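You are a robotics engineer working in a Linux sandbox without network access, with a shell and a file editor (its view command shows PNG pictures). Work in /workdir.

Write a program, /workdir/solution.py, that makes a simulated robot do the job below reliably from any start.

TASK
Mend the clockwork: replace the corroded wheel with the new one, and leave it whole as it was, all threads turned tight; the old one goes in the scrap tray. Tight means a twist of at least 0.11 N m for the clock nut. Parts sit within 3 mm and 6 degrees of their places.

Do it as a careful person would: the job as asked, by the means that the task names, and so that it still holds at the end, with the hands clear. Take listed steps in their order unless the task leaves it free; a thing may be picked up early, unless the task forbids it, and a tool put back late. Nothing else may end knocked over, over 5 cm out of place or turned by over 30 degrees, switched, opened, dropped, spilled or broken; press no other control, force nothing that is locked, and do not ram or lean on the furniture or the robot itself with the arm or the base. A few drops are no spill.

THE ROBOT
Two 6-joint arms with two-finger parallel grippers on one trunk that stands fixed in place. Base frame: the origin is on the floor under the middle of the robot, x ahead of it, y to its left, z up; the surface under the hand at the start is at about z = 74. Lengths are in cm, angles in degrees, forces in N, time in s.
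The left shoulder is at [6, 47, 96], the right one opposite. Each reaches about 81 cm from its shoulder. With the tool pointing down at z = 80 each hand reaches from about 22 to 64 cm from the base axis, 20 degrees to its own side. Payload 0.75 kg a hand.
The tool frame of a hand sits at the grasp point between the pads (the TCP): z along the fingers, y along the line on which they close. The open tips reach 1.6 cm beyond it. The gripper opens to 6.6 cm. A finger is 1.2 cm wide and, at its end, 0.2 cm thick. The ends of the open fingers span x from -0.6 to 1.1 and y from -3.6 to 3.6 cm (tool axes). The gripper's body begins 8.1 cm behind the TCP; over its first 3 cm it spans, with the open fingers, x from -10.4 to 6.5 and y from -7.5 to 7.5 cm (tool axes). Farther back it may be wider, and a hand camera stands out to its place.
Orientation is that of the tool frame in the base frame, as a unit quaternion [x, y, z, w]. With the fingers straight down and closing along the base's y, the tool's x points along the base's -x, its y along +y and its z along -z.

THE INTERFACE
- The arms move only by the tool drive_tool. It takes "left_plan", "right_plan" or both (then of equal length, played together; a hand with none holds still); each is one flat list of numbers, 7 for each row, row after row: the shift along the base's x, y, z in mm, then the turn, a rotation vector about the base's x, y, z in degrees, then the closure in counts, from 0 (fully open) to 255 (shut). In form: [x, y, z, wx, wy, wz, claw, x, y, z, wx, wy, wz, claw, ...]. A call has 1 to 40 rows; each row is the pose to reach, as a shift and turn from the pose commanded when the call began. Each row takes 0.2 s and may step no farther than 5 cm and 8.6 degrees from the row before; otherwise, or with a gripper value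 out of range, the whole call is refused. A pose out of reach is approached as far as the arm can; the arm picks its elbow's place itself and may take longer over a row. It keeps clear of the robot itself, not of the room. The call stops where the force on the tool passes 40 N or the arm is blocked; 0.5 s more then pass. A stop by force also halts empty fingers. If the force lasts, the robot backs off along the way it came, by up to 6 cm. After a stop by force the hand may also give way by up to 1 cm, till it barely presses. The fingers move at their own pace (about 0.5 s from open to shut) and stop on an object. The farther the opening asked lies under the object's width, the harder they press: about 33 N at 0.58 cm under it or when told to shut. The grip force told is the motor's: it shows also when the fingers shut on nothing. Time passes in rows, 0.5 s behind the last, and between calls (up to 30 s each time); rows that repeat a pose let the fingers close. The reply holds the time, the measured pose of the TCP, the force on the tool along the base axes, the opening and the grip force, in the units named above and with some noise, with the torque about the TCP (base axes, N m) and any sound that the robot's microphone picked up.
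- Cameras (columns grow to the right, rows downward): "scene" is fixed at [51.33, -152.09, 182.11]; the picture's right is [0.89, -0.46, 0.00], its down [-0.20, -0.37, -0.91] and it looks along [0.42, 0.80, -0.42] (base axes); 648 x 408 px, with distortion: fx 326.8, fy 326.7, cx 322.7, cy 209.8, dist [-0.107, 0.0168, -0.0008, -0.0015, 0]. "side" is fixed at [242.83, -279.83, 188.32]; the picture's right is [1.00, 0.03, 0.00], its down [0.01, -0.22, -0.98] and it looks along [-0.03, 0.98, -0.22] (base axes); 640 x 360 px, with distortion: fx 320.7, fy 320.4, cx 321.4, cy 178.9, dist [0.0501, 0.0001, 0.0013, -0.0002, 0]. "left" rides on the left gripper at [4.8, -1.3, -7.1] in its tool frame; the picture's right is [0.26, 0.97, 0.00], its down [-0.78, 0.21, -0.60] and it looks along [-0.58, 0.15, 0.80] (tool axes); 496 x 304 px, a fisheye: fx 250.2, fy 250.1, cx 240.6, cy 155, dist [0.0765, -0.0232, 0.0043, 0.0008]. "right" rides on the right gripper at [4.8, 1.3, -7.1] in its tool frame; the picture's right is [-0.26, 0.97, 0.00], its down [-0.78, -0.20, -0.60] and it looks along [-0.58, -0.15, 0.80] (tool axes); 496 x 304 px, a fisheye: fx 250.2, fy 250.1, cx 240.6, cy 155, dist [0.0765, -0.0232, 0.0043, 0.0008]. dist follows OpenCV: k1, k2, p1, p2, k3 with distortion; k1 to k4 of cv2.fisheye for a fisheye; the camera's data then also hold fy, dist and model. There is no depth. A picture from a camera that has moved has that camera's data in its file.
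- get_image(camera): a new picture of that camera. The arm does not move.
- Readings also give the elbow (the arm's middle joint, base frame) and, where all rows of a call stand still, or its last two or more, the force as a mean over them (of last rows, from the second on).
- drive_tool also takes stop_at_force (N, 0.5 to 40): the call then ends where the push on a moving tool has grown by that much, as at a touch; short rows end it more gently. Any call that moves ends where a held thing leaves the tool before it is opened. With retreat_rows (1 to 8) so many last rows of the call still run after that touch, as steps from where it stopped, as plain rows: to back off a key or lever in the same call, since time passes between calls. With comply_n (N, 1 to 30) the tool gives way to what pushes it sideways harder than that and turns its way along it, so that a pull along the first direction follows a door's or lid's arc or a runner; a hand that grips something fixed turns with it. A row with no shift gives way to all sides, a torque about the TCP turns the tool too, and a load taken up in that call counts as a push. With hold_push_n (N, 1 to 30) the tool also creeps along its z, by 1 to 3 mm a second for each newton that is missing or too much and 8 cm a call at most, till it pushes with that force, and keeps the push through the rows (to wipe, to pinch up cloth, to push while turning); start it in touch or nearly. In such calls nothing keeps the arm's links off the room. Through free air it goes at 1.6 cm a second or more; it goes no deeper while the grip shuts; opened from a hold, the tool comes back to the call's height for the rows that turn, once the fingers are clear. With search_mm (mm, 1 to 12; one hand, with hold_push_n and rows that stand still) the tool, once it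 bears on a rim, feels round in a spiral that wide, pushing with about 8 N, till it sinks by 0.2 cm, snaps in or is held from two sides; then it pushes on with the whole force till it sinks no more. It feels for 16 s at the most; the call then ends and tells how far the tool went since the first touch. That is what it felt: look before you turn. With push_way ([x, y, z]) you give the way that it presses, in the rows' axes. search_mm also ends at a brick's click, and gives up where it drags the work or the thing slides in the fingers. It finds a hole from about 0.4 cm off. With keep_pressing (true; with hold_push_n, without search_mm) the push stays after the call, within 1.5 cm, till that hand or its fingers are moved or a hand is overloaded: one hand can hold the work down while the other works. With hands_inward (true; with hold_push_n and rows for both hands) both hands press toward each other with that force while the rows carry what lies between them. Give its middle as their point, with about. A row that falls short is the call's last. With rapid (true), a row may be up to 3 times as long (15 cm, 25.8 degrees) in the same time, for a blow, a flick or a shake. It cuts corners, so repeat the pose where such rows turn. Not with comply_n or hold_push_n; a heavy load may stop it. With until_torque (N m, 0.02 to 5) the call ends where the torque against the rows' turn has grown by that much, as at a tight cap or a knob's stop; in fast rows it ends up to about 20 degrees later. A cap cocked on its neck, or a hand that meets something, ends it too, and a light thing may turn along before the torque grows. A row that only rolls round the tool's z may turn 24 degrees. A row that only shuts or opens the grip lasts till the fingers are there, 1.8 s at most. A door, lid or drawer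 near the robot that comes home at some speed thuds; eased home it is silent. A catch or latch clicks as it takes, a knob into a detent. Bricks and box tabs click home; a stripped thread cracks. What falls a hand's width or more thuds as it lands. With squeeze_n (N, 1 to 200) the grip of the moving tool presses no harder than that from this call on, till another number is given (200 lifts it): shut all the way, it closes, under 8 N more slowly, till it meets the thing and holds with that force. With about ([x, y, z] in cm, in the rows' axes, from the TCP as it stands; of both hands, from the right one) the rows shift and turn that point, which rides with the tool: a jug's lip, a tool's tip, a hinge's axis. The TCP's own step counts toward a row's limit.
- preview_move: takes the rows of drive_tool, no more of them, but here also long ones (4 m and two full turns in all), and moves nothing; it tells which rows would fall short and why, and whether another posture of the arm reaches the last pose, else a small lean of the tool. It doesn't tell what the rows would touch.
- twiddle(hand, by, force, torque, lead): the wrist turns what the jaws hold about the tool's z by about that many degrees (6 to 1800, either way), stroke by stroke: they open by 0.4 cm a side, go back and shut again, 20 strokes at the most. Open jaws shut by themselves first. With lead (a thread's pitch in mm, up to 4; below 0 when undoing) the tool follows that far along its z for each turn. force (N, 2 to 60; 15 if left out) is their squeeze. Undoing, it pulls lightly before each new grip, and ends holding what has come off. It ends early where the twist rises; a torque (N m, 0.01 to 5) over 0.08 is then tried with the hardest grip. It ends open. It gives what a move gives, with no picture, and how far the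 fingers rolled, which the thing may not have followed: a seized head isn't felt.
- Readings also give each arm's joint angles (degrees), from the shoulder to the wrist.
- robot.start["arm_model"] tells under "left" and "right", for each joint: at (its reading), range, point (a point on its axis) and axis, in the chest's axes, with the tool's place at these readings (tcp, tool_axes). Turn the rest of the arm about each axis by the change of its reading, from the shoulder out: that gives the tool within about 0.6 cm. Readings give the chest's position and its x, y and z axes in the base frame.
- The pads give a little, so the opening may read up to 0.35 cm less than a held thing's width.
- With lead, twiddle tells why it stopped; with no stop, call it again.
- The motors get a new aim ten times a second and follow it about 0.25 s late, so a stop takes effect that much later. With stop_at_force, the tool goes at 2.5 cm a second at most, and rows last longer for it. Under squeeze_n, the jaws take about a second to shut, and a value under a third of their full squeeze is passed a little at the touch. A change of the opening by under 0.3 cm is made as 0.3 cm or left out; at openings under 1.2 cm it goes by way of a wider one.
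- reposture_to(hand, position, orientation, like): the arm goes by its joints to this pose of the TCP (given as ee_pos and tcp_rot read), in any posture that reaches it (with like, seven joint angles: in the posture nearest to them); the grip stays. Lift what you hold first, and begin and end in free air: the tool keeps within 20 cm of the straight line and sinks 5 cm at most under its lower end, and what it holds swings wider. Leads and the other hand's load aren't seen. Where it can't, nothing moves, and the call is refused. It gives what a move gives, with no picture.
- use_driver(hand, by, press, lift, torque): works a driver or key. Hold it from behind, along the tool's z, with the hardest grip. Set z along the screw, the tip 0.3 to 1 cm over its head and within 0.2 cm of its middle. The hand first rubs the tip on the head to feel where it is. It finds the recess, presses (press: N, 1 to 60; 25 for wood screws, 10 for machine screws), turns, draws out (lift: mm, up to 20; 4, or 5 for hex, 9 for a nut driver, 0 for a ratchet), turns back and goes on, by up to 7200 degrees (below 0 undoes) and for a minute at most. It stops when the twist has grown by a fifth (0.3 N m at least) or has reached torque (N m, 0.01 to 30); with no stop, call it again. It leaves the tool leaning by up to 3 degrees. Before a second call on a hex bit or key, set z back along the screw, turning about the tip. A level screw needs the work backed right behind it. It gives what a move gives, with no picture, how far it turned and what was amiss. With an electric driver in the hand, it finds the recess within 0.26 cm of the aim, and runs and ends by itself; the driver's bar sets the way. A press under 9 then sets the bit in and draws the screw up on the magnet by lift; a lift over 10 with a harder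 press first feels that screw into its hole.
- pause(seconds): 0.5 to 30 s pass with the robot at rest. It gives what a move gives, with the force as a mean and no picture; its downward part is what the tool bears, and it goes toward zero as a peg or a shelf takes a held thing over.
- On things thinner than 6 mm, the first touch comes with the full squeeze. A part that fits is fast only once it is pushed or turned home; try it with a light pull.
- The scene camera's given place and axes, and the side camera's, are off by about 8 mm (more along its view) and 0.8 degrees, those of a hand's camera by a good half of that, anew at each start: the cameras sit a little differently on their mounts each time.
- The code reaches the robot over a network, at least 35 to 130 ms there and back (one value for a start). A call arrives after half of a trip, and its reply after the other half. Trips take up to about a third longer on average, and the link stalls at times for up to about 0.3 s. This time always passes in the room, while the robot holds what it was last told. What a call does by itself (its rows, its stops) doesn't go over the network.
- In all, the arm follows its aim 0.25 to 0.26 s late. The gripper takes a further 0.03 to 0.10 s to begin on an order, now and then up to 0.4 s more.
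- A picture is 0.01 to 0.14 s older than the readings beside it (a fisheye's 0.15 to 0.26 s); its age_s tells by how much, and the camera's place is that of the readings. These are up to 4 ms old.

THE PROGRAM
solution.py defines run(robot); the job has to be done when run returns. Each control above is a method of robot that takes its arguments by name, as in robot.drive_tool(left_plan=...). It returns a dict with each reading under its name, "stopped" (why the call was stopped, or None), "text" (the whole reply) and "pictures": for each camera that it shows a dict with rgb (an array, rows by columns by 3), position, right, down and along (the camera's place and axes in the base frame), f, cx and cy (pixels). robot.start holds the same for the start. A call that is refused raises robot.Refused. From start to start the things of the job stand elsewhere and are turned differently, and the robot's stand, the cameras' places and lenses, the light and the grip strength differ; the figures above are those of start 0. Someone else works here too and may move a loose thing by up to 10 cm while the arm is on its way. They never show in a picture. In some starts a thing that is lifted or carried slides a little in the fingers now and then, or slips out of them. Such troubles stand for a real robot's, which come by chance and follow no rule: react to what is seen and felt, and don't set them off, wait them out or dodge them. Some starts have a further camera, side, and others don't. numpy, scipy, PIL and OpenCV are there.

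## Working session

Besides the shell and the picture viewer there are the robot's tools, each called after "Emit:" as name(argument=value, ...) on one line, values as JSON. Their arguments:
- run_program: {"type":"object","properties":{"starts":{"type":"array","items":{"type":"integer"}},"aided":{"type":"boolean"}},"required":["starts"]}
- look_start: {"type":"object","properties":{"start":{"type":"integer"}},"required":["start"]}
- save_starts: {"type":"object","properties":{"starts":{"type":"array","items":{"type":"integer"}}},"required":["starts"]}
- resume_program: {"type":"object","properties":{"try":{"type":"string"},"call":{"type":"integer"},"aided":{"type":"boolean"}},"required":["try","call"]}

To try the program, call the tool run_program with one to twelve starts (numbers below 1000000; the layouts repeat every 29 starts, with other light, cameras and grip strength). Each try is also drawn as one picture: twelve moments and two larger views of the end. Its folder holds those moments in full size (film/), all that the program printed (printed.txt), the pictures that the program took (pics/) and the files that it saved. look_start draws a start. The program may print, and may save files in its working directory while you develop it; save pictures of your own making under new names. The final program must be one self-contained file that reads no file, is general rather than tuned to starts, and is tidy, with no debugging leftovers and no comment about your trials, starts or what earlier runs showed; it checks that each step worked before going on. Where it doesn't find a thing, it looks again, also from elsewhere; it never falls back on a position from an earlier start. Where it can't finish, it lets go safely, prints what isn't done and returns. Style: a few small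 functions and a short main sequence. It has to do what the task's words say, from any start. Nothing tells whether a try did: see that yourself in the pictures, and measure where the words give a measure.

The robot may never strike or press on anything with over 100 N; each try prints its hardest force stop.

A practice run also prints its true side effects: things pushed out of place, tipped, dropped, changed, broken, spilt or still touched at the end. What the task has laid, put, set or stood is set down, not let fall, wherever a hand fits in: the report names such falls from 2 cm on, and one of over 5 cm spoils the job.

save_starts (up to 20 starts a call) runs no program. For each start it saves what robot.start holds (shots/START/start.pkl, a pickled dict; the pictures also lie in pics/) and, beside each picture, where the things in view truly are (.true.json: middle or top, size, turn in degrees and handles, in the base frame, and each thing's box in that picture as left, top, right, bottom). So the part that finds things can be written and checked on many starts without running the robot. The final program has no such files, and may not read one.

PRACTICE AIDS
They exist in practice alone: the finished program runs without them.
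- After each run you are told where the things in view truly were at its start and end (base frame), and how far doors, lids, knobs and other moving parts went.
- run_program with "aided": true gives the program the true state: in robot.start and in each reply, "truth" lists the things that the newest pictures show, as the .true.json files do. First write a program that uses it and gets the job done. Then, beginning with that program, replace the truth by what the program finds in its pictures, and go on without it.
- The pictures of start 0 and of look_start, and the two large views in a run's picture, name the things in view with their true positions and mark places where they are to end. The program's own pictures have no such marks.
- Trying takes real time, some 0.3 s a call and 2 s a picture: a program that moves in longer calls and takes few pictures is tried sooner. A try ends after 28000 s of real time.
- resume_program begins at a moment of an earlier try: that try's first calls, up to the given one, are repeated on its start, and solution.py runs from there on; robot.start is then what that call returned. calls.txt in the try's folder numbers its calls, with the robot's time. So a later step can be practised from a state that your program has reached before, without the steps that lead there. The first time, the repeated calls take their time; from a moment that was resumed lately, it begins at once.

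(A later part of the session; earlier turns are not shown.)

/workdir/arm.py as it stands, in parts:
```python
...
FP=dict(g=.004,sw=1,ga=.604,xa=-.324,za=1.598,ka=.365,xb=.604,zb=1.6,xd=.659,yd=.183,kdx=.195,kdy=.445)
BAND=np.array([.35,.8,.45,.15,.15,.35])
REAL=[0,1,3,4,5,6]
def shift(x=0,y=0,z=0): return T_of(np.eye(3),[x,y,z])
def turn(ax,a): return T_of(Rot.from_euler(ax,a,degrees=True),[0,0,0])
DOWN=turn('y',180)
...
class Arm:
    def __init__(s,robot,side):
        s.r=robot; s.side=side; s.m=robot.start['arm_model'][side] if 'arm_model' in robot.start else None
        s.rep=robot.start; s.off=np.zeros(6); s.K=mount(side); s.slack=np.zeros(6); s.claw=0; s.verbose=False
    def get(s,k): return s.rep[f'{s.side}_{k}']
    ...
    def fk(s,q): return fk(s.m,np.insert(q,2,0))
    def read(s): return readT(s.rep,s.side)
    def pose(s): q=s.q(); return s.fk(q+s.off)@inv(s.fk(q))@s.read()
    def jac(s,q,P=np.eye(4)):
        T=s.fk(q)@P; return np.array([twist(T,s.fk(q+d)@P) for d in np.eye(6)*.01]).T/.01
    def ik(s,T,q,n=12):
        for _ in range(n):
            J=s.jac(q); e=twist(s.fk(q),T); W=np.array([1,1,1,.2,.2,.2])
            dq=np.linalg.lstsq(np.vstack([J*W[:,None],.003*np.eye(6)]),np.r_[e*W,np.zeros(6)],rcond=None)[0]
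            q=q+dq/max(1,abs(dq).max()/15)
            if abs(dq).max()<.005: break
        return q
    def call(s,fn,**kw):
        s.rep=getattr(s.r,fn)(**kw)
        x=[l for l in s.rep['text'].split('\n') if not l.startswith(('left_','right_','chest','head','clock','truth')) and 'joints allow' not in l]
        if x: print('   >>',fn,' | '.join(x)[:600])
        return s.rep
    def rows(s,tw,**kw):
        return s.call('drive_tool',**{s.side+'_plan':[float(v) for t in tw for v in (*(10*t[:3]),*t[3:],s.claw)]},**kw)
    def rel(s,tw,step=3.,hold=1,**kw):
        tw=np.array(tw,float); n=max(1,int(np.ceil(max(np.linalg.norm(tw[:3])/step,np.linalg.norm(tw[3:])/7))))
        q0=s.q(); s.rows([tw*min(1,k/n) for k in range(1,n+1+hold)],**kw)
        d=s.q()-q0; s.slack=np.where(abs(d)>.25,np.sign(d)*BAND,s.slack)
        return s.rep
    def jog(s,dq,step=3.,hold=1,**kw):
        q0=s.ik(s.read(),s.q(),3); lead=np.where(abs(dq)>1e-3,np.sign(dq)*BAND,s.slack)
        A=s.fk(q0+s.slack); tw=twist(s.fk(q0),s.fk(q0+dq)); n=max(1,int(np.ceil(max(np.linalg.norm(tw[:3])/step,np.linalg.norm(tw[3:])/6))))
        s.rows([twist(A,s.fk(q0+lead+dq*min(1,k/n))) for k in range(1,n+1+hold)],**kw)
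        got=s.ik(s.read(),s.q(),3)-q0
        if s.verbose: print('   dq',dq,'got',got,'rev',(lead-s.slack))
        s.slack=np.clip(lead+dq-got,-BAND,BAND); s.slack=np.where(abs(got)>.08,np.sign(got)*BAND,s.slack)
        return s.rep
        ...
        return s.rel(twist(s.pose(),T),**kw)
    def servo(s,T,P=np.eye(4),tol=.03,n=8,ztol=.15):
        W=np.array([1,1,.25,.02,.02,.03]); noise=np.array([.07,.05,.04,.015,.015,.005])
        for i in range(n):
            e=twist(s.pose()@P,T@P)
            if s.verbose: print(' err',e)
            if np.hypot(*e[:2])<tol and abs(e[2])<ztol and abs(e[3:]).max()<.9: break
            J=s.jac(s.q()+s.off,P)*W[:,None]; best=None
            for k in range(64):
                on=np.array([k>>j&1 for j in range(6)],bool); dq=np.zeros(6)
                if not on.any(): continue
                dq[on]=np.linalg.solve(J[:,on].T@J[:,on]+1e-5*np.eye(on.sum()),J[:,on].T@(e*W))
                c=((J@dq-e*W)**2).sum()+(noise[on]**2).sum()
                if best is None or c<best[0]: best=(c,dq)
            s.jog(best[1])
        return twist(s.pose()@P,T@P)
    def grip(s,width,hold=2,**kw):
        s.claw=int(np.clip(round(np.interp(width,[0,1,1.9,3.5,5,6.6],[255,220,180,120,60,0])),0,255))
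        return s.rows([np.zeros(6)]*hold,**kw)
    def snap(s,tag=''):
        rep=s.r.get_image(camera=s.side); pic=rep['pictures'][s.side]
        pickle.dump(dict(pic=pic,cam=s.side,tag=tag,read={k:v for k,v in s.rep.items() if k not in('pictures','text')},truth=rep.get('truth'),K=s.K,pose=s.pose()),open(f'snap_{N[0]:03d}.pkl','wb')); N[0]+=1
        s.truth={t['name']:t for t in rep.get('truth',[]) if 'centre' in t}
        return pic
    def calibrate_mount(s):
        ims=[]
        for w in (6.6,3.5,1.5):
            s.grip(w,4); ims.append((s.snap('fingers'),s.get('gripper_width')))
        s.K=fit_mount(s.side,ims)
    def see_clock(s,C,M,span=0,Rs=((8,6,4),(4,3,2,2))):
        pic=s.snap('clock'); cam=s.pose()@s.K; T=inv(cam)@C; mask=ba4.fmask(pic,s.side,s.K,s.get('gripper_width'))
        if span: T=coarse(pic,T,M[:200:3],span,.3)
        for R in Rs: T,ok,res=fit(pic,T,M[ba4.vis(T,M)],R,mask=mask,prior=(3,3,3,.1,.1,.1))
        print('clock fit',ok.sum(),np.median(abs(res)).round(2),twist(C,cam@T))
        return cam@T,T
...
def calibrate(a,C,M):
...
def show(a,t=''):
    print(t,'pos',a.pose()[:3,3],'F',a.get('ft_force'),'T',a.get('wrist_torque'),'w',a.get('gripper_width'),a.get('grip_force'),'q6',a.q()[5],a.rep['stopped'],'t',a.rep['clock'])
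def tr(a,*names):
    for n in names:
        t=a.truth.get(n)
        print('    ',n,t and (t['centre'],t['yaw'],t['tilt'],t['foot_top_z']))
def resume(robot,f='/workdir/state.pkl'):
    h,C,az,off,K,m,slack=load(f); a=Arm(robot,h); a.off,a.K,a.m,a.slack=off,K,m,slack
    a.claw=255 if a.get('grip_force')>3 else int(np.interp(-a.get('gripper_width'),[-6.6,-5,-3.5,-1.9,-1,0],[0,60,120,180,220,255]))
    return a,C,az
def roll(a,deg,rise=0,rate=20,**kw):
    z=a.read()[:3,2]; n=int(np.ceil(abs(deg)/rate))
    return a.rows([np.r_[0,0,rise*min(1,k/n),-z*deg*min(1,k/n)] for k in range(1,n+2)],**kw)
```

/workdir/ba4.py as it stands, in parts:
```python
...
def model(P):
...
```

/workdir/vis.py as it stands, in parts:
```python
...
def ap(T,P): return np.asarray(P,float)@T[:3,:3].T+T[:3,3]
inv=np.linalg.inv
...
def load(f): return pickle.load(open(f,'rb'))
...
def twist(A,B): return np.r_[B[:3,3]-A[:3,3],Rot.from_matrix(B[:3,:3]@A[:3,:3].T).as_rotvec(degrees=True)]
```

View /workdir/v/m1.png

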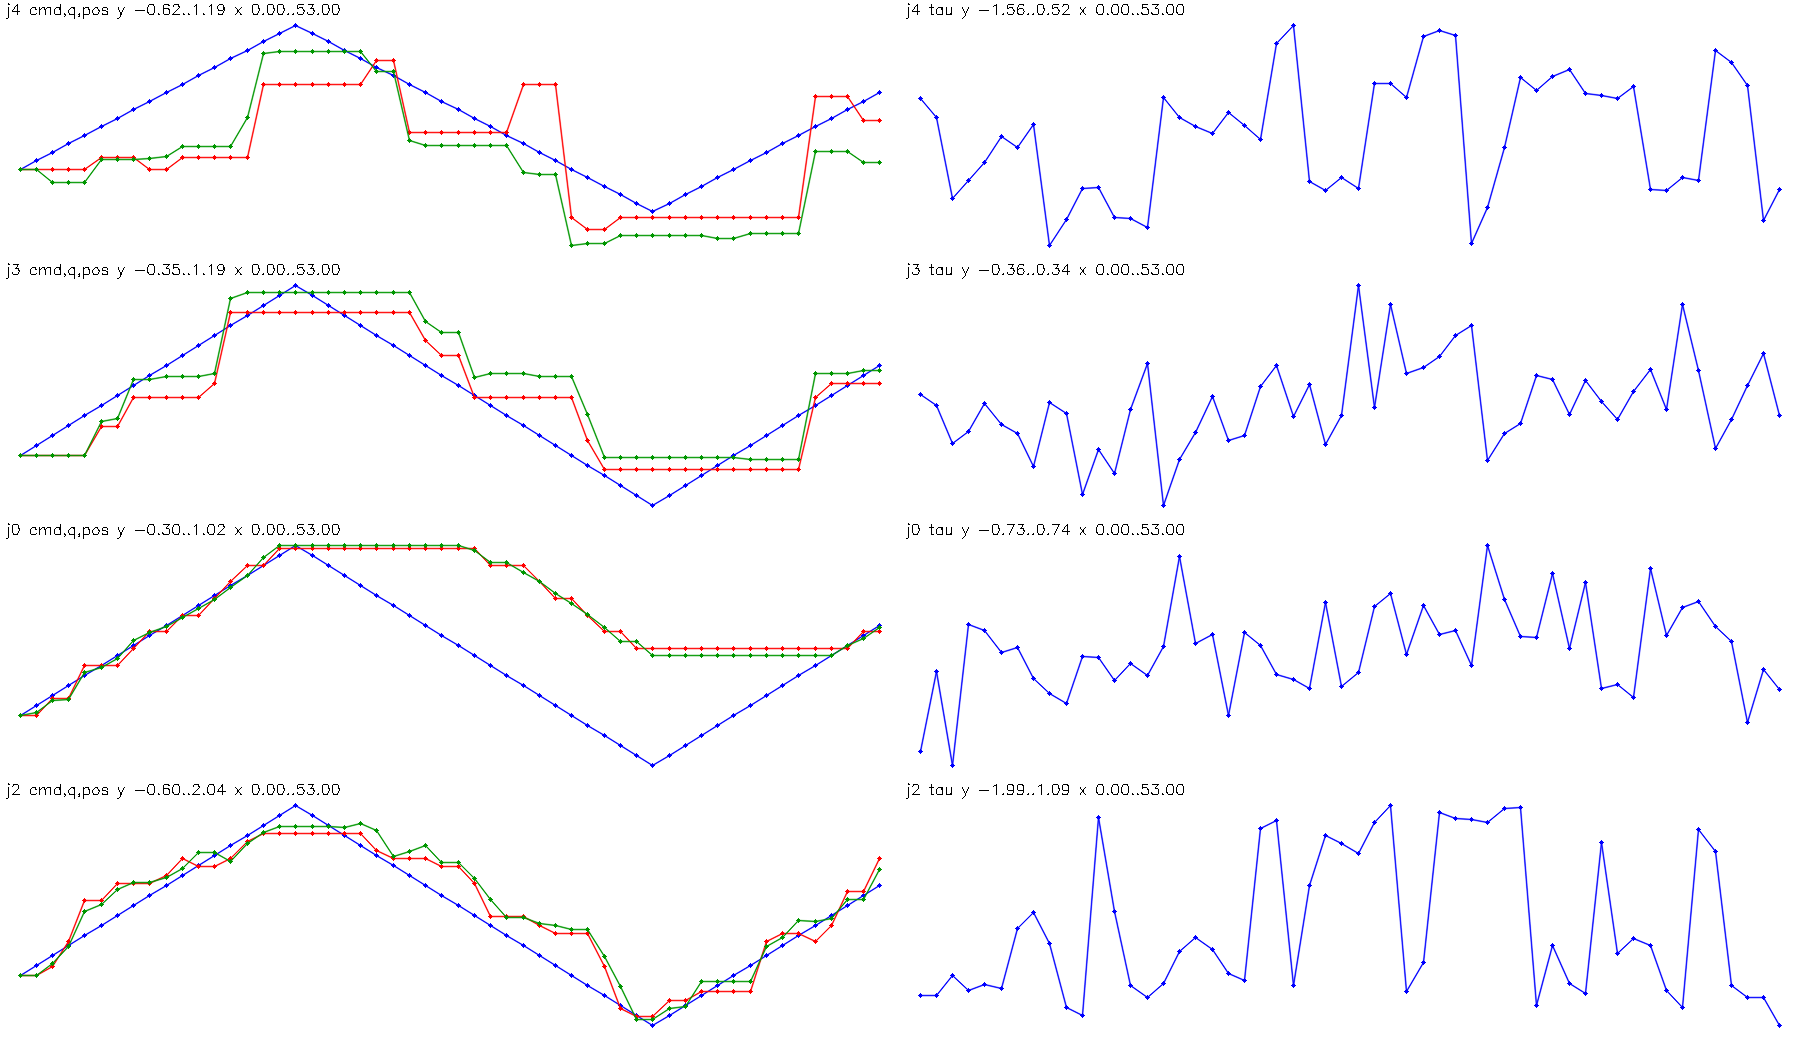

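```bash
cd /workdir && python3 - <<'E'
from vis import *
np.set_printoptions(suppress=True,linewidth=170,precision=2)
log=load('runs/012_start3/log.pkl')
for j in (4,2):
  L=[l for l in log if l[0]==j]
  for l in L[:44]: print(j,round(l[1][j]-L[0][1][j],2),l[2]-L[0][2],l[3][:3,3]-L[0][3][:3,3],l[4],l[5])
print(L[0][2]); print(L[0][6])
E
```

```text
4 0.0 [0. 0. 0. 0. 0. 0.] [0. 0. 0.] [0.9, -0.4, -3.0] [0.03, -0.07, -0.04]
4 0.07 [0. 0. 0. 0. 0. 0.] [0. 0. 0.] [1.1, 0.8, -3.1] [0.0, -0.06, -0.03]
4 0.14 [ 0.  -0.2  0.   0.   0.   0. ] [0.04 0.03 0.15] [4.8, 3.6, -0.5] [-0.07, 0.02, -0.05]
4 0.21 [ 0.  -0.2  0.   0.   0.   0. ] [0.04 0.03 0.15] [3.3, 3.8, -0.5] [-0.07, 0.0, -0.07]
4 0.28 [ 0.  -0.2  0.   0.   0.   0. ] [0.04 0.03 0.15] [2.6, 3.1, -0.3] [-0.05, -0.01, -0.01]
4 0.35 [ 0.  -0.2  0.   0.2  0.1 -0.2] [-0.06  0.03  0.14] [1.0, 2.5, -1.2] [-0.02, -0.05, -0.04]
4 0.42 [ 0.  -0.2  0.   0.2  0.1 -0.2] [-0.06  0.03  0.14] [1.6, 2.4, -0.9] [0.05, -0.03, -0.04]
4 0.49 [ 0.  -0.2  0.   0.2  0.1 -0.2] [-0.06  0.03  0.14] [1.3, 1.3, -1.5] [0.02, -0.03, -0.01]
4 0.56 [ 0.  -0.5  0.1  0.2  0.  -0.2] [-0.07  0.06  0.38] [5.8, 5.7, -0.3] [-0.05, 0.03, -0.04]
4 0.63 [ 0.  -0.5  0.1  0.2  0.  -0.2] [-0.07  0.05  0.37] [5.7, 4.3, 0.0] [-0.08, 0.03, -0.04]
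4 0.7 [ 0.  -0.5  0.1  0.2  0.1 -0.2] [-0.09  0.03  0.37] [2.9, 3.7, -1.0] [0.06, -0.05, -0.05]
4 0.77 [ 0.  -0.5  0.1  0.2  0.1 -0.2] [-0.09  0.03  0.37] [3.7, 3.2, -0.8] [0.04, -0.01, -0.06]
4 0.84 [ 0.  -0.5  0.1  0.2  0.1 -0.2] [-0.09  0.03  0.37] [4.9, 4.3, -0.3] [0.03, 0.02, -0.04]
4 0.91 [ 0.  -0.5  0.1  0.2  0.1 -0.2] [-0.09  0.03  0.37] [4.6, 4.8, -0.7] [-0.02, 0.0, -0.08]
4 0.98 [ 0.  -0.6  0.3  0.2  0.1 -0.2] [-0.14 -0.04  0.32] [5.0, 5.0, -0.4] [-0.01, 0.01, -0.06]
4 1.05 [ 0.  -0.6  0.3  0.2  0.7 -0.2] [-0.25 -0.19  0.33] [0.6, -0.1, -0.8] [0.08, -0.03, -0.02]
4 1.12 [ 0.  -0.6  0.3  0.2  0.7 -0.2] [-0.26 -0.19  0.33] [1.0, 1.3, -1.5] [0.02, 0.02, -0.07]
4 1.19 [ 0.  -0.6  0.3  0.2  0.7 -0.2] [-0.26 -0.19  0.33] [2.1, 0.7, -1.4] [0.02, -0.02, -0.08]
4 1.12 [ 0.  -0.6  0.3  0.2  0.7 -0.2] [-0.26 -0.19  0.33] [1.8, 1.2, -1.9] [0.05, -0.02, -0.05]
4 1.05 [ 0.  -0.6  0.3  0.2  0.7 -0.2] [-0.26 -0.19  0.33] [1.0, 1.2, 0.3] [0.01, 0.0, -0.06]
4 0.98 [ 0.  -0.6  0.3  0.2  0.7 -0.2] [-0.26 -0.19  0.33] [1.5, 1.4, -1.6] [-0.03, -0.03, -0.07]
4 0.91 [ 0.  -0.6  0.3  0.2  0.7 -0.2] [-0.26 -0.19  0.33] [1.9, 2.0, -0.8] [0.0, 0.0, -0.07]
4 0.84 [ 0.  -0.6  0.   0.2  0.9 -0.2] [-0.22 -0.13  0.5 ] [-1.6, -1.7, -2.5] [0.07, -0.04, -0.04]
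4 0.77 [ 0.  -0.6  0.   0.2  0.9 -0.2] [-0.22 -0.13  0.5 ] [-2.6, -1.9, -1.8] [0.06, -0.05, -0.04]
4 0.7 [ 0.  -0.6  0.   0.2  0.3 -0.2] [-0.09  0.02  0.5 ] [3.6, 3.5, 0.1] [-0.02, 0.03, -0.05]
4 0.63 [ 0.  -0.6  0.   0.2  0.3 -0.2] [-0.08  0.03  0.5 ] [4.2, 3.5, 0.0] [-0.01, 0.04, -0.05]
4 0.56 [ 0.  -0.6  0.   0.2  0.3 -0.2] [-0.08  0.03  0.5 ] [3.4, 3.6, 0.4] [-0.03, 0.04, -0.08]
4 0.49 [ 0.  -0.6  0.   0.2  0.3 -0.2] [-0.08  0.03  0.5 ] [3.8, 3.9, 0.6] [-0.04, 0.02, -0.04]
4 0.42 [ 0.  -0.6  0.   0.2  0.3 -0.2] [-0.08  0.03  0.5 ] [-0.6, 0.4, -1.4] [0.05, 0.0, 0.01]
4 0.35 [ 0.  -0.6  0.   0.2  0.3 -0.2] [-0.08  0.03  0.5 ] [-0.3, 0.1, -1.2] [0.04, -0.02, -0.02]
4 0.28 [ 0.  -0.6  0.   0.2  0.3 -0.2] [-0.08  0.03  0.5 ] [0.0, 0.6, -1.1] [0.04, -0.05, -0.04]
4 0.21 [ 0.  -0.6 -0.7  0.2  0.7 -0.2] [-0.01  0.1   0.8 ] [-1.2, -1.8, -0.1] [0.02, 0.0, -0.05]
4 0.14 [ 0.  -0.6 -0.7  0.2  0.7 -0.2] [-0.01  0.11  0.8 ] [-1.6, -2.2, 0.1] [0.04, -0.06, -0.04]
4 0.07 [ 0.  -0.6 -0.7  0.2  0.7 -0.2] [-0.01  0.11  0.8 ] [-1.8, -1.7, -1.1] [0.05, -0.03, -0.02]
4 0.0 [ 0.  -0.6 -0.1  0.2 -0.4 -0.2] [0.12 0.24 0.54] [5.3, 6.1, 0.7] [-0.04, 0.03, -0.04]
4 -0.07 [ 0.  -0.6 -0.1  0.2 -0.5 -0.2] [0.12 0.23 0.51] [4.4, 4.6, 0.0] [-0.04, 0.05, -0.03]
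4 -0.14 [ 0.  -0.6 -0.1  0.2 -0.5 -0.2] [0.12 0.23 0.51] [1.8, 2.5, -0.4] [0.03, -0.01, -0.08]
4 -0.21 [ 0.  -0.6 -0.1  0.2 -0.4 -0.2] [0.1  0.22 0.52] [0.0, -0.9, -1.9] [0.08, -0.03, -0.06]
4 -0.28 [ 0.  -0.6 -0.1  0.2 -0.4 -0.2] [0.1  0.22 0.52] [-0.6, 0.8, -1.0] [0.05, -0.03, -0.04]
4 -0.35 [ 0.  -0.6 -0.1  0.2 -0.4 -0.2] [0.1  0.22 0.52] [-0.4, -0.5, -1.8] [0.05, -0.05, -0.05]
4 -0.28 [ 0.  -0.6 -0.1  0.2 -0.4 -0.2] [0.1  0.22 0.52] [-0.7, -0.6, -1.2] [0.07, -0.03, -0.08]
4 -0.21 [ 0.  -0.6 -0.1  0.2 -0.4 -0.2] [0.1  0.22 0.52] [0.4, 0.2, -1.0] [0.04, -0.01, -0.07]
4 -0.14 [ 0.  -0.6 -0.1  0.2 -0.4 -0.2] [0.1  0.22 0.52] [0.1, 0.2, -1.2] [0.1, -0.02, -0.04]
4 -0.07 [ 0.  -0.6 -0.1  0.2 -0.4 -0.2] [0.11 0.22 0.52] [0.7, -0.1, -0.8] [0.09, -0.02, -0.06]
2 0.0 [0. 0. 0. 0. 0. 0.] [0. 0. 0.] [4.7, 4.2, 0.6] [-0.03, 0.08, 0.01]
2 0.12 [0. 0. 0. 0. 0. 0.] [0. 0. 0.] [5.0, 5.2, -0.2] [-0.05, 0.05, 0.03]
2 0.24 [0.  0.  0.1 0.2 0.  0. ] [-0.1  -0.01 -0.05] [4.1, 4.7, -0.5] [-0.06, -0.01, -0.05]
2 0.36 [ 0.   0.   0.4  0.2 -0.1  0. ] [-0.14 -0.05 -0.17] [3.8, 4.6, 0.6] [-0.06, 0.05, -0.07]
2 0.48 [ 0.   0.   0.9  0.2 -0.4  0. ] [-0.21 -0.11 -0.45] [5.3, 4.4, -0.6] [-0.06, 0.0, -0.07]
2 0.6 [ 0.   0.   0.9  0.2 -0.3  0. ] [-0.24 -0.14 -0.48] [4.3, 3.5, 0.4] [0.05, -0.03, 0.0]
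2 0.72 [ 0.   0.   1.1  0.2 -0.3  0. ] [-0.31 -0.22 -0.54] [2.3, 2.2, -0.6] [0.03, -0.03, -0.05]
2 0.84 [0.  0.  1.1 0.2 0.  0. ] [-0.36 -0.29 -0.54] [1.0, 2.3, -0.7] [0.04, -0.01, -0.04]
2 0.96 [0.  0.  1.1 0.2 0.  0. ] [-0.36 -0.29 -0.54] [3.4, 3.0, -0.7] [-0.03, 0.03, -0.05]
2 1.08 [ 0.   0.   1.2  0.2 -0.2  0. ] [-0.36 -0.29 -0.59] [6.1, 4.6, 0.0] [-0.06, 0.04, -0.04]
2 1.2 [ 0.   0.   1.4  0.2 -0.3  0. ] [-0.37 -0.3  -0.67] [5.1, 5.4, 0.5] [-0.05, 0.06, -0.05]
2 1.32 [0.  0.  1.3 0.2 0.5 0. ] [-0.54 -0.49 -0.62] [-1.5, -1.7, -1.4] [0.01, -0.01, -0.04]
2 1.44 [0.  0.  1.3 0.2 0.5 0. ] [-0.54 -0.48 -0.62] [0.7, 2.8, -0.6] [-0.02, 0.06, -0.03]
2 1.56 [0.  0.  1.4 0.2 0.2 0. ] [-0.48 -0.4  -0.62] [4.9, 3.1, 0.5] [-0.02, 0.07, -0.05]
2 1.68 [0.  0.  1.6 0.2 0.1 0. ] [-0.53 -0.44 -0.75] [3.6, 5.6, 0.2] [-0.02, 0.06, -0.02]
2 1.8 [ 0.   0.   1.7  0.2 -0.1  0. ] [-0.54 -0.47 -0.83] [4.5, 4.9, -0.5] [-0.04, 0.08, -0.04]
2 1.92 [0.  0.  1.7 0.2 0.2 0. ] [-0.6  -0.54 -0.81] [2.9, 2.5, 0.0] [0.0, -0.04, -0.05]
2 2.04 [0.  0.  1.7 0.2 0.2 0. ] [-0.61 -0.54 -0.81] [1.7, 2.3, 0.1] [0.01, -0.04, 0.0]
2 1.92 [0.  0.  1.7 0.2 0.2 0. ] [-0.61 -0.54 -0.81] [2.5, 2.1, 0.3] [0.03, -0.05, -0.01]
2 1.8 [0.  0.  1.7 0.2 0.2 0. ] [-0.6  -0.54 -0.81] [3.5, 3.6, 0.3] [-0.02, 0.04, -0.04]
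2 1.68 [0.  0.  1.7 0.2 0.2 0. ] [-0.6  -0.53 -0.81] [4.1, 2.8, 0.9] [-0.03, 0.07, -0.03]
2 1.56 [0.  0.  1.7 0.2 0.3 0. ] [-0.63 -0.56 -0.81] [0.0, -2.4, -1.3] [0.01, -0.02, -0.09]
2 1.44 [0.  0.  1.5 0.2 0.6 0. ] [-0.62 -0.6  -0.73] [-1.7, -0.8, -1.9] [0.04, -0.06, -0.04]
2 1.32 [0.  0.  1.4 0.2 0.  0. ] [-0.46 -0.39 -0.69] [4.0, 4.0, 0.4] [0.01, 0.08, -0.07]
2 1.2 [0.  0.  1.4 0.2 0.1 0. ] [-0.5  -0.43 -0.69] [1.2, 0.6, -1.2] [0.05, -0.03, -0.02]
2 1.08 [0.  0.  1.4 0.2 0.4 0. ] [-0.54 -0.48 -0.69] [-0.8, -1.3, -1.4] [0.1, -0.02, -0.06]
2 0.96 [0.  0.  1.3 0.2 0.1 0. ] [-0.46 -0.38 -0.63] [-0.4, -1.1, -0.9] [0.0, 0.07, -0.04]
2 0.84 [0.  0.  1.3 0.2 0.1 0. ] [-0.46 -0.38 -0.63] [-0.3, -1.0, -0.9] [0.06, -0.02, -0.07]
2 0.72 [0.  0.  1.1 0.2 0.2 0. ] [-0.42 -0.33 -0.52] [-1.4, -1.4, -1.5] [0.05, -0.02, -0.02]
2 0.6 [0.  0.  0.7 0.2 0.6 0. ] [-0.39 -0.31 -0.34] [-1.4, -2.8, -1.5] [0.06, 0.0, -0.05]
2 0.48 [ 0.   0.   0.7  0.2 -0.1  0. ] [-0.23 -0.15 -0.35] [5.1, 3.9, 0.2] [-0.02, 0.04, -0.02]
2 0.36 [ 0.   0.   0.7  0.2 -0.1  0. ] [-0.23 -0.15 -0.35] [2.8, 3.5, 0.1] [0.03, 0.0, -0.08]
2 0.24 [0.  0.  0.6 0.2 0.3 0. ] [-0.27 -0.19 -0.25] [-0.4, -2.4, -2.1] [0.09, -0.03, -0.03]
2 0.12 [0.  0.  0.5 0.2 0.3 0. ] [-0.26 -0.19 -0.23] [-1.8, -1.1, -1.8] [0.07, -0.04, -0.04]
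2 0.0 [0.  0.  0.5 0.2 0.1 0. ] [-0.23 -0.14 -0.24] [-0.5, -0.9, -2.1] [-0.04, 0.04, -0.05]
2 -0.12 [0.  0.  0.5 0.2 0.1 0. ] [-0.23 -0.14 -0.24] [-0.5, -0.3, -2.3] [-0.05, 0.04, -0.07]
2 -0.24 [0.  0.  0.1 0.2 0.2 0. ] [-0.18 -0.04 -0.06] [-1.4, -1.9, -2.0] [0.08, -0.03, -0.07]
2 -0.36 [ 0.   0.  -0.4  0.2  0.6  0. ] [-0.09  0.    0.17] [-1.9, -1.9, -1.7] [0.04, -0.03, -0.03]
2 -0.48 [ 0.   0.  -0.5  0.2 -0.1  0. ] [0.1  0.22 0.25] [4.9, 5.1, 0.4] [-0.01, 0.06, -0.05]
2 -0.6 [ 0.   0.  -0.5  0.2 -0.1  0. ] [0.11 0.22 0.25] [2.7, 2.6, -0.3] [0.06, -0.06, 0.0]
2 -0.48 [ 0.   0.  -0.3  0.2 -0.2  0. ] [0.08 0.19 0.17] [4.3, 5.3, -0.5] [-0.02, 0.04, -0.03]
2 -0.36 [ 0.   0.  -0.3  0.2 -0.2  0. ] [0.08 0.18 0.16] [5.1, 4.6, 0.1] [-0.03, 0.08, -0.04]
2 -0.24 [ 0.   0.  -0.2  0.2  0.4  0. ] [-0.08  0.01  0.1 ] [-1.1, -0.1, -1.4] [0.02, -0.02, 0.0]
2 -0.12 [ 0.   0.  -0.2  0.2  0.3  0. ] [-0.08  0.01  0.1 ] [2.3, 2.2, 1.1] [-0.04, 0.05, 0.0]
[46.9 41.4 54.8 -1.3 87.4 -0.2]
[[-0.67 -0.06 -0.28 -0.26 -0.24 -0.  ]
 [ 0.63 -0.07 -0.3   0.24 -0.25 -0.  ]
 [ 0.   -0.92 -0.49 -0.01  0.03  0.  ]
 [ 0.   -0.73 -0.73  0.68 -0.73 -0.04]
 [ 0.    0.68  0.68  0.73  0.68 -0.08]
 [ 1.    0.    0.   -0.12 -0.02 -1.  ]]
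```

```bash
cd /workdir && python3 - <<'E'
s=open('arm.py').read()
s=s.replace("s.claw=0; s.verbose=False","s.claw=0; s.verbose=False; s.aim=Rot.from_quat([0,1,0,0]); s.heard=''")
s=s.replace("""        return s.call('drive_tool',**{s.side+'_plan':[float(v) for t in tw for v in (*(10*t[:3]),*t[3:],s.claw)]},**kw)
""","""        s.call('drive_tool',**{s.side+'_plan':[float(v) for t in tw for v in (*(10*t[:3]),*t[3:],s.claw)]},**kw)
        s.aim=Rot.from_rotvec(tw[-1][3:],degrees=True)*s.aim
        if s.rep['stopped'] or (s.aim*Rot.from_quat(s.get('tcp_rot')).inv()).magnitude()>.08: s.aim=Rot.from_quat(s.get('tcp_rot')); print('   rebase')
        s.heard+=str(s.rep.get('heard',''))
        return s.rep
""")
i=s.index("    def servo("); j=s.index("    def grip(")
s=s[:i]+'''    def servo(s,T,P=np.eye(4),tol=.05,n=12,ztol=.15,atol=1.2):
        log=[]
        for i in range(n):
            e=twist(s.pose()@P,T@P); log.append(f'{10*np.hypot(*e[:2]):.1f}/{10*e[2]:.0f}/{abs(e[3:]).max():.1f}')
            if np.hypot(*e[:2])<tol and abs(e[2])<ztol and abs(e[3:]).max()<atol: break
            q=s.q()+s.off
            if np.linalg.norm(e[:3])>.5 or abs(e[3:]).max()>atol or abs(e[2])>2*ztol:
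                dq=s.ik(s.fk(q)@inv(s.pose())@T,q)-q
                s.jog(np.where(abs(dq)>[.05,.15,.15,.3,.1,.4],dq,0))
            else:
                J=s.jac(q,P); dq=np.linalg.solve(J,np.r_[e[:3],0,0,0]); d=e[:3].copy(); q0=s.q(); p0=(s.pose()@P)[:3,3]
                if abs(e[2])<ztol*.6: d[2]=0
                lead=np.sign(dq[0])*BAND[0] if abs(dq[0])>.035 else s.slack[0]
                d+=J[:3,0]*(lead-s.slack[0]); s.rows([np.r_[d,0,0,0]])
                got=s.q()-q0; s.slack=np.where(abs(got)>.15,np.sign(got)*BAND,s.slack); s.slack[0]=lead
        print('  servo',' '.join(log))
        return twist(s.pose()@P,T@P)
'''+s[j:]
s=s.replace("    z=a.read()[:3,2]; n=","    z=a.aim.as_matrix()[:,2]; n=")
s=s.replace("h,C,az,off,K,m,slack=load(f); a=Arm(robot,h); a.off,a.K,a.m,a.slack=off,K,m,slack","h,C,az,off,K,m,slack,aim=load(f); a=Arm(robot,h); a.off,a.K,a.m,a.slack,a.aim=off,K,m,slack,aim")
s+='''
def save(a,C,az,name):
    a.rows([np.zeros(6)]); pickle.dump((a.side,C,az,a.off,a.K,a.m,a.slack,a.aim),open(f'/workdir/state_{name}.pkl','wb')); print('SAVED',name,'at',a.rep['clock'])
def yaw_of(T): return np.degrees(np.arctan2(T[1,0],T[0,0]))
def upright(p,yaw): return shift(*p)@turn('z',yaw)@DOWN
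def tool_yaw(a): return yaw_of(a.pose()@DOWN)
'''
open('arm.py','w').write(s)
E
cat > solution.py <<'E'
import sys,time; sys.path.insert(0,'/workdir')
from arm import *
def run(robot):
    T={t['name']:t for t in robot.start['truth'] if 'centre' in t}
    t=T['clock movement']; C=shift(*t['centre'][:2],74)@turn('z',t['yaw'])
    h,o,sg=('left','right',1) if C[1,3]>0 else ('right','left',-1)
    b=Arm(robot,o); b.rel([-5,-sg*25,3,0,0,0])
    a=Arm(robot,h); a.calibrate_mount(); a.grip(6.6)
    M=ba4.model(ba4.P0)
    C,az=calibrate(a,C,M)
    a.grip(3.4)
    a.servo(upright(ap(C,[0,0,17]),az),tol=.3,ztol=.3); C,_=a.see_clock(C,M)
    for k in range(5):
        roll(a,a.q()[5]-160); a.servo(upright(ap(C,[0,0,14.35]),tool_yaw(a)),tol=.1); show(a,'ready')
        a.grip(0,3,squeeze_n=25); show(a,'grip')
        roll(a,320); show(a,'turned'); a.snap('t'); tr(a,'clock nut','minute hand','clock movement')
        if 'pop' in a.heard: break
        a.grip(3.4,2)
    save(a,C,az,'loose')
    for k in range(4):
        a.servo(shift(0,0,.6)@a.pose(),tol=.2,ztol=.2,n=1); show(a,'lift')
    a.snap('nut'); tr(a,'clock nut','minute hand','clock movement')
    roll(a,a.q()[5]); a.snap('nut'); tr(a,'clock nut','minute hand','clock movement')
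    save(a,C,az,'nut')
E
```

```text
(no output)
```

Emit:
run_program(starts=[3], aided=true)

```text
start 3: the program ran to its end; ended at 118 s after 88 calls; force stops 0; side effects: none; picture: runs/013_start3/film.png
truly, at the start (base frame, cm): clock movement middle [43.0, -9.1, 80.8], turned -108.0 degrees; hour wheel middle [43.0, -9.1, 83.3], turned -108.0 degrees; new wheel middle [37.1, 14.3, 74.9], turned -37.0 degrees; dial ring middle [43.6, -9.3, 83.2], turned -108.0 degrees; minute hand middle [46.1, -10.1, 85.8], turned -108.0 degrees; hour hand middle [45.2, -9.8, 84.7], turned -108.0 degrees; clock nut middle [43.0, -9.1, 87.1], turned -108.0 degrees; corroded wheel middle [41.1, -5.4, 81.7], turned -108.0 degrees; scrap tray top [52.0, -36.0, 74.4], turned -90.0 degrees; scrap tray middle [52.0, -36.0, 75.2], turned -90.0 degrees
truly, at the end (base frame, cm): clock movement middle [43.0, -9.1, 80.8], turned -108.0 degrees; hour wheel middle [43.0, -9.1, 83.3], turned -108.0 degrees; new wheel middle [37.1, 14.3, 74.9], turned -37.0 degrees; dial ring middle [43.6, -9.3, 83.2], turned -108.0 degrees; minute hand middle [46.2, -9.9, 85.8], turned -104.0 degrees; hour hand middle [45.2, -9.8, 84.7], turned -108.0 degrees; clock nut middle [43.0, -9.1, 87.4], turned 49.0 degrees; corroded wheel middle [41.1, -5.4, 81.7], turned -108.0 degrees; scrap tray top [52.0, -36.0, 74.4], turned -90.0 degrees; leaflet middle [71.3, -25.0, 87.3], turned -92.0 degrees; scrap tray middle [52.0, -36.0, 75.2], turned -90.0 degrees
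 0.03, -0.02] w 3.37 0.1 q6 159.6 None t 72.4
grip pos [42.79 -8.26 88.25] F [2.5, 4.4, 0.7] T [0.07, 0.0, -0.07] w 2.11 23.0 q6 159.6 None t 73.8
turned pos [42.87 -8.32 88.33] F [3.1, 4.1, 0.5] T [-0.06, -0.04, -0.09] w 2.11 22.4 q6 -160.4 None t 77.8
     clock nut ([43.0, -9.1, 87.3], 136.0, 0, [86.5, 88.0])
     minute hand ([46.2, -9.8, 85.8], -103.0, 0, [85.3, 86.4])
     clock movement ([43.0, -9.1, 80.8], -108.0, 0, [74.0, 87.6])
  servo 1.7/-0/0.1 2.0/-0/0.6 0.9/-1/0.6
ready pos [42.85 -8.36 88.44] F [-2.3, -0.5, -1.1] T [0.06, -0.02, -0.05] w 3.4 0.0 q6 160.0 None t 84.8
grip pos [42.79 -8.31 88.51] F [-0.9, -0.7, -0.5] T [-0.02, 0.08, -0.05] w 2.11 22.6 q6 160.0 None t 86.2
turned pos [42.83 -8.33 88.56] F [-2.7, -0.5, 1.6] T [-0.04, 0.01, -0.09] w 2.11 22.3 q6 -159.8 None t 90.2
     clock nut ([43.0, -9.1, 87.4], 95.0, 0, [86.6, 88.1])
     minute hand ([46.2, -9.9, 85.8], -103.0, 0, [85.3, 86.4])
     clock movement ([43.0, -9.1, 80.8], -108.0, 0, [74.0, 87.6])
  servo 1.1/-2/0.3 1.7/-2/0.7 1.1/3/0.7 2.4/3/0.7 0.7/-3/0.8 1.3/-4/0.8 0.8/7/0.3 2.8/4/1.0 0.4/-0/0.2
ready pos [42.79 -8.26 88.34] F [5.4, 5.7, 0.4] T [-0.07, 0.05, -0.04] w 3.4 0.1 q6 159.0 None t 102.6
grip pos [42.78 -8.26 88.34] F [3.9, 4.7, 0.4] T [-0.02, -0.09, -0.01] w 2.07 23.1 q6 158.9 None t 104.0
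turned pos [42.91 -8.29 88.4 ] F [4.8, 6.7, -0.4] T [-0.07, 0.05, -0.08] w 2.04 22.7 q6 -160.9 None t 108.0
     clock nut ([43.0, -9.1, 87.4], 49.0, 0, [86.7, 88.2])
     minute hand ([46.2, -9.9, 85.8], -104.0, 1, [85.3, 86.4])
     clock movement ([43.0, -9.1, 80.8], -108.0, 0, [74.0, 87.6])
SAVED loose at 110.0
  servo 0.0/6/0.0
lift pos [42.94 -8.38 89.16] F [-0.7, 0.0, -1.1] T [0.08, -0.05, -0.01] w 3.4 0.2 q6 -160.9 None t 111.0
  servo 0.0/6/0.0
lift pos [42.99 -8.33 89.76] F [2.2, 2.5, -2.2] T [0.0, 0.0, -0.06] w 3.4 0.0 q6 -160.9 None t 112.0
  servo 0.0/6/0.0
lift pos [42.95 -8.36 90.23] F [0.6, 1.4, -1.4] T [0.05, -0.04, -0.04] w 3.4 0.0 q6 -160.9 None t 113.0
  servo 0.0/6/0.0
lift pos [42.94 -8.39 90.83] F [0.5, 1.2, -2.6] T [0.05, -0.11, -0.03] w 3.4 0.0 q6 -161.0 None t 114.1
     clock nut ([43.0, -9.1, 87.4], 49.0, 0, [86.7, 88.2])
     minute hand ([46.2, -9.9, 85.8], -104.0, 1, [85.3, 86.4])
     clock movement ([43.0, -9.1, 80.8], -108.0, 0, [74.0, 87.6])
     clock nut ([43.0, -9.1, 87.4], 49.0, 0, [86.7, 88.2])
     minute hand ([46.2, -9.9, 85.8], -104.0, 1, [85.3, 86.4])
     clock movement ([43.0, -9.1, 80.8], -108.0, 0, [74.0, 87.6])
SAVED nut at 117.6
```

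```bash
cd /workdir; cat runs/013*/printed.txt
```

```text
mount [ 0.42  0.27  0.21  0.25 -0.45 -0.56] 0.16 0.95
clock fit 299 0.18 [ 0.62 -1.01 -0.05 -2.52 -1.3   1.2 ]
clock fit 247 0.25 [-0.06 -0.23 -0.05 -0.01  0.2  -0.42]
clock fit 299 0.32 [-0.26  0.11 -0.29 -0.05  0.25 -0.03]
clock fit 222 0.14 [0.11 0.06 0.01 0.34 0.06 0.15]
clock fit 306 0.25 [-0.02  0.21  0.03  0.29 -0.05  0.16]
clock fit 282 0.15 [ 0.08  0.08 -0.02  0.02 -0.01  0.2 ]
offsets [   0.05    0.      0.1     2.38   -0.99    0.72   42.77   -8.36 -107.9 ] 0.9834348763183591
  servo 35.9/-37/2.0 0.7/1/0.2
clock fit 210 0.15 [ 0.05  0.09 -0.02  0.01 -0.    0.06]
  servo 0.2/-26/0.2 2.3/0/0.2 3.1/4/0.6 1.1/-0/0.3 2.3/-2/0.6 1.0/-2/0.7 0.2/-0/0.8
ready pos [42.84 -8.26 88.35] F [5.6, 5.5, 0.0] T [-0.03, 0.06, 0.03] w 3.4 0.0 q6 160.3 None t 37.5
grip pos [42.79 -8.29 88.32] F [3.4, 3.7, 0.0] T [0.01, 0.08, 0.04] w 2.07 23.1 q6 160.3 None t 38.8
turned pos [42.85 -8.35 88.41] F [3.3, 3.8, 0.5] T [-0.05, 0.04, -0.03] w 2.04 22.6 q6 -159.4 None t 42.8
     clock nut ([43.0, -9.1, 87.1], -145.0, 0, [86.4, 87.9])
     minute hand ([46.2, -9.8, 85.8], -102.0, 0, [85.3, 86.4])
     clock movement ([43.0, -9.1, 80.8], -108.0, 0, [74.0, 87.6])
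  servo 2.1/-1/0.5 0.7/-5/0.8 2.3/8/0.6 1.3/0/0.1 0.9/-1/0.1
ready pos [42.92 -8.27 88.43] F [2.3, 2.6, -0.9] T [-0.03, 0.07, -0.05] w 3.44 0.1 q6 159.2 None t 51.6
grip pos [42.85 -8.19 88.43] F [2.2, 3.4, 0.3] T [0.04, 0.12, -0.08] w 2.07 22.8 q6 159.1 None t 53.0
turned pos [42.94 -8.29 88.52] F [0.8, 1.9, 0.1] T [-0.16, -0.05, -0.06] w 2.07 22.9 q6 -160.9 None t 57.0
     clock nut ([43.0, -9.1, 87.2], 176.0, 0, [86.5, 88.0])
     minute hand ([46.2, -9.8, 85.8], -102.0, 0, [85.3, 86.4])
     clock movement ([43.0, -9.1, 80.8], -108.0, 0, [74.0, 87.6])
  servo 2.4/-3/0.5 4.1/5/0.6 1.8/0/0.2 2.3/0/0.6 0.7/4/0.8 2.3/-9/0.8 1.6/-1/0.2 1.1/1/0.2 2.2/4/0.4 3.0/-4/0.3 1.1/1/0.2 0.5/0/0.2
ready pos [42.81 -8.23 88.29] F [4.3, 6.1, 0.1] T [-0.01, 0.03, -0.02] w 3.37 0.1 q6 159.6 None t 72.4
grip pos [42.79 -8.26 88.25] F [2.5, 4.4, 0.7] T [0.07, 0.0, -0.07] w 2.11 23.0 q6 159.6 None t 73.8
turned pos [42.87 -8.32 88.33] F [3.1, 4.1, 0.5] T [-0.06, -0.04, -0.09] w 2.11 22.4 q6 -160.4 None t 77.8
     clock nut ([43.0, -9.1, 87.3], 136.0, 0, [86.5, 88.0])
     minute hand ([46.2, -9.8, 85.8], -103.0, 0, [85.3, 86.4])
     clock movement ([43.0, -9.1, 80.8], -108.0, 0, [74.0, 87.6])
  servo 1.7/-0/0.1 2.0/-0/0.6 0.9/-1/0.6
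ready pos [42.85 -8.36 88.44] F [-2.3, -0.5, -1.1] T [0.06, -0.02, -0.05] w 3.4 0.0 q6 160.0 None t 84.8
grip pos [42.79 -8.31 88.51] F [-0.9, -0.7, -0.5] T [-0.02, 0.08, -0.05] w 2.11 22.6 q6 160.0 None t 86.2
turned pos [42.83 -8.33 88.56] F [-2.7, -0.5, 1.6] T [-0.04, 0.01, -0.09] w 2.11 22.3 q6 -159.8 None t 90.2
     clock nut ([43.0, -9.1, 87.4], 95.0, 0, [86.6, 88.1])
     minute hand ([46.2, -9.9, 85.8], -103.0, 0, [85.3, 86.4])
     clock movement ([43.0, -9.1, 80.8], -108.0, 0, [74.0, 87.6])
  servo 1.1/-2/0.3 1.7/-2/0.7 1.1/3/0.7 2.4/3/0.7 0.7/-3/0.8 1.3/-4/0.8 0.8/7/0.3 2.8/4/1.0 0.4/-0/0.2
ready pos [42.79 -8.26 88.34] F [5.4, 5.7, 0.4] T [-0.07, 0.05, -0.04] w 3.4 0.1 q6 159.0 None t 102.6
grip pos [42.78 -8.26 88.34] F [3.9, 4.7, 0.4] T [-0.02, -0.09, -0.01] w 2.07 23.1 q6 158.9 None t 104.0
turned pos [42.91 -8.29 88.4 ] F [4.8, 6.7, -0.4] T [-0.07, 0.05, -0.08] w 2.04 22.7 q6 -160.9 None t 108.0
     clock nut ([43.0, -9.1, 87.4], 49.0, 0, [86.7, 88.2])
     minute hand ([46.2, -9.9, 85.8], -104.0, 1, [85.3, 86.4])
     clock movement ([43.0, -9.1, 80.8], -108.0, 0, [74.0, 87.6])
SAVED loose at 110.0
  servo 0.0/6/0.0
lift pos [42.94 -8.38 89.16] F [-0.7, 0.0, -1.1] T [0.08, -0.05, -0.01] w 3.4 0.2 q6 -160.9 None t 111.0
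  servo 0.0/6/0.0
lift pos [42.99 -8.33 89.76] F [2.2, 2.5, -2.2] T [0.0, 0.0, -0.06] w 3.4 0.0 q6 -160.9 None t 112.0
  servo 0.0/6/0.0
lift pos [42.95 -8.36 90.23] F [0.6, 1.4, -1.4] T [0.05, -0.04, -0.04] w 3.4 0.0 q6 -160.9 None t 113.0
  servo 0.0/6/0.0
lift pos [42.94 -8.39 90.83] F [0.5, 1.2, -2.6] T [0.05, -0.11, -0.03] w 3.4 0.0 q6 -161.0 None t 114.1
     clock nut ([43.0, -9.1, 87.4], 49.0, 0, [86.7, 88.2])
     minute hand ([46.2, -9.9, 85.8], -104.0, 1, [85.3, 86.4])
     clock movement ([43.0, -9.1, 80.8], -108.0, 0, [74.0, 87.6])
     clock nut ([43.0, -9.1, 87.4], 49.0, 0, [86.7, 88.2])
     minute hand ([46.2, -9.9, 85.8], -104.0, 1, [85.3, 86.4])
     clock movement ([43.0, -9.1, 80.8], -108.0, 0, [74.0, 87.6])
SAVED nut at 117.6
```

```bash
cd /workdir && python3 - <<'E'
s=open('arm.py').read()
i=s.index("    def servo("); j=s.index("    def grip(")
s=s[:i]+'''    def nudge(s,e,P=np.eye(4),zw=.4,**kw):
        q0=s.q(); J=s.jac(q0+s.slack); G=np.linalg.inv(J)[:,:3]; J=s.jac(q0+s.off,P); W=np.array([1,1,zw,.02,.02,.01]); best=e[:3]
        for spread in (1.,.25,.06):
            D=best+spread*GRID; X=s.slack+D@G.T; X=X-np.clip(X,-BAND,BAND)
            best=D[((((X@J.T-e)*W)**2).sum(1)+.002*((D-e[:3])**2).sum(1)).argmin()]
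        s.rows([np.r_[best,0,0,0]],**kw); got=s.q()-q0
        X=s.slack+G@best
        if s.verbose: print('    e',e[:3],'d',best,'pred',X-np.clip(X,-BAND,BAND),'got',got)
        s.slack=np.where(abs(got)>.05,np.sign(got)*BAND,np.clip(X,-BAND,BAND))
    def servo(s,T,P=np.eye(4),tol=.05,n=12,ztol=.15,atol=1.8):
        log=[]
        for i in range(n+1):
            e=twist(s.pose()@P,T@P); log.append(f'{10*np.hypot(*e[:2]):.1f}/{10*e[2]:.0f}/{abs(e[3:]).max():.1f}')
            if i==n or np.hypot(*e[:2])<tol and abs(e[2])<ztol and abs(e[3:]).max()<atol: break
            q=s.q()+s.off
            if np.linalg.norm(e[:3])>1.5 or abs(e[3:]).max()>atol:
                dq=s.ik(s.fk(q)@inv(s.pose())@T,q)-q
                s.jog(np.where(abs(dq)>[.05,.15,.15,.3,.1,.4],dq,0))
            else: s.nudge(e,P)
        print('  servo',' '.join(log))
        return e
'''+s[j:]
s=s.replace("BAND=np.array([.35,.8,.45,.15,.15,.35])","BAND=np.array([.35,.8,.45,.2,.2,.35]); GRID=np.mgrid[-1:1:15j,-1:1:15j,-1:1:15j].reshape(3,-1).T")
open('arm.py','w').write(s)
E
grep -n "110.0\|117.6" runs/013*/calls.txt
cat > solution.py <<'E'
import sys,time; sys.path.insert(0,'/workdir')
from arm import *
def run(robot):
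    a,C,az=resume(robot,'/workdir/state_nut.pkl'); rng=np.random.default_rng(0)
    for k in range(8):
        a.verbose=k<3
        p=ap(C,[0,0,18])+rng.normal(size=3)*[1,1,.3]; T=upright(p,az+rng.normal()*20)
        a.servo(T,tol=.04,ztol=.2)
        log=[]
        for i in range(5):
            T=shift(0,0,-.25)@T; a.nudge(twist(a.pose(),T)); e=twist(a.pose(),T); log.append(f'{10*np.hypot(*e[:2]):.1f}/{10*e[2]:.0f}')
        print('   glide',*log)
E
```

```text
80:80 110.0 s drive_tool
88:88 117.6 s drive_tool
```

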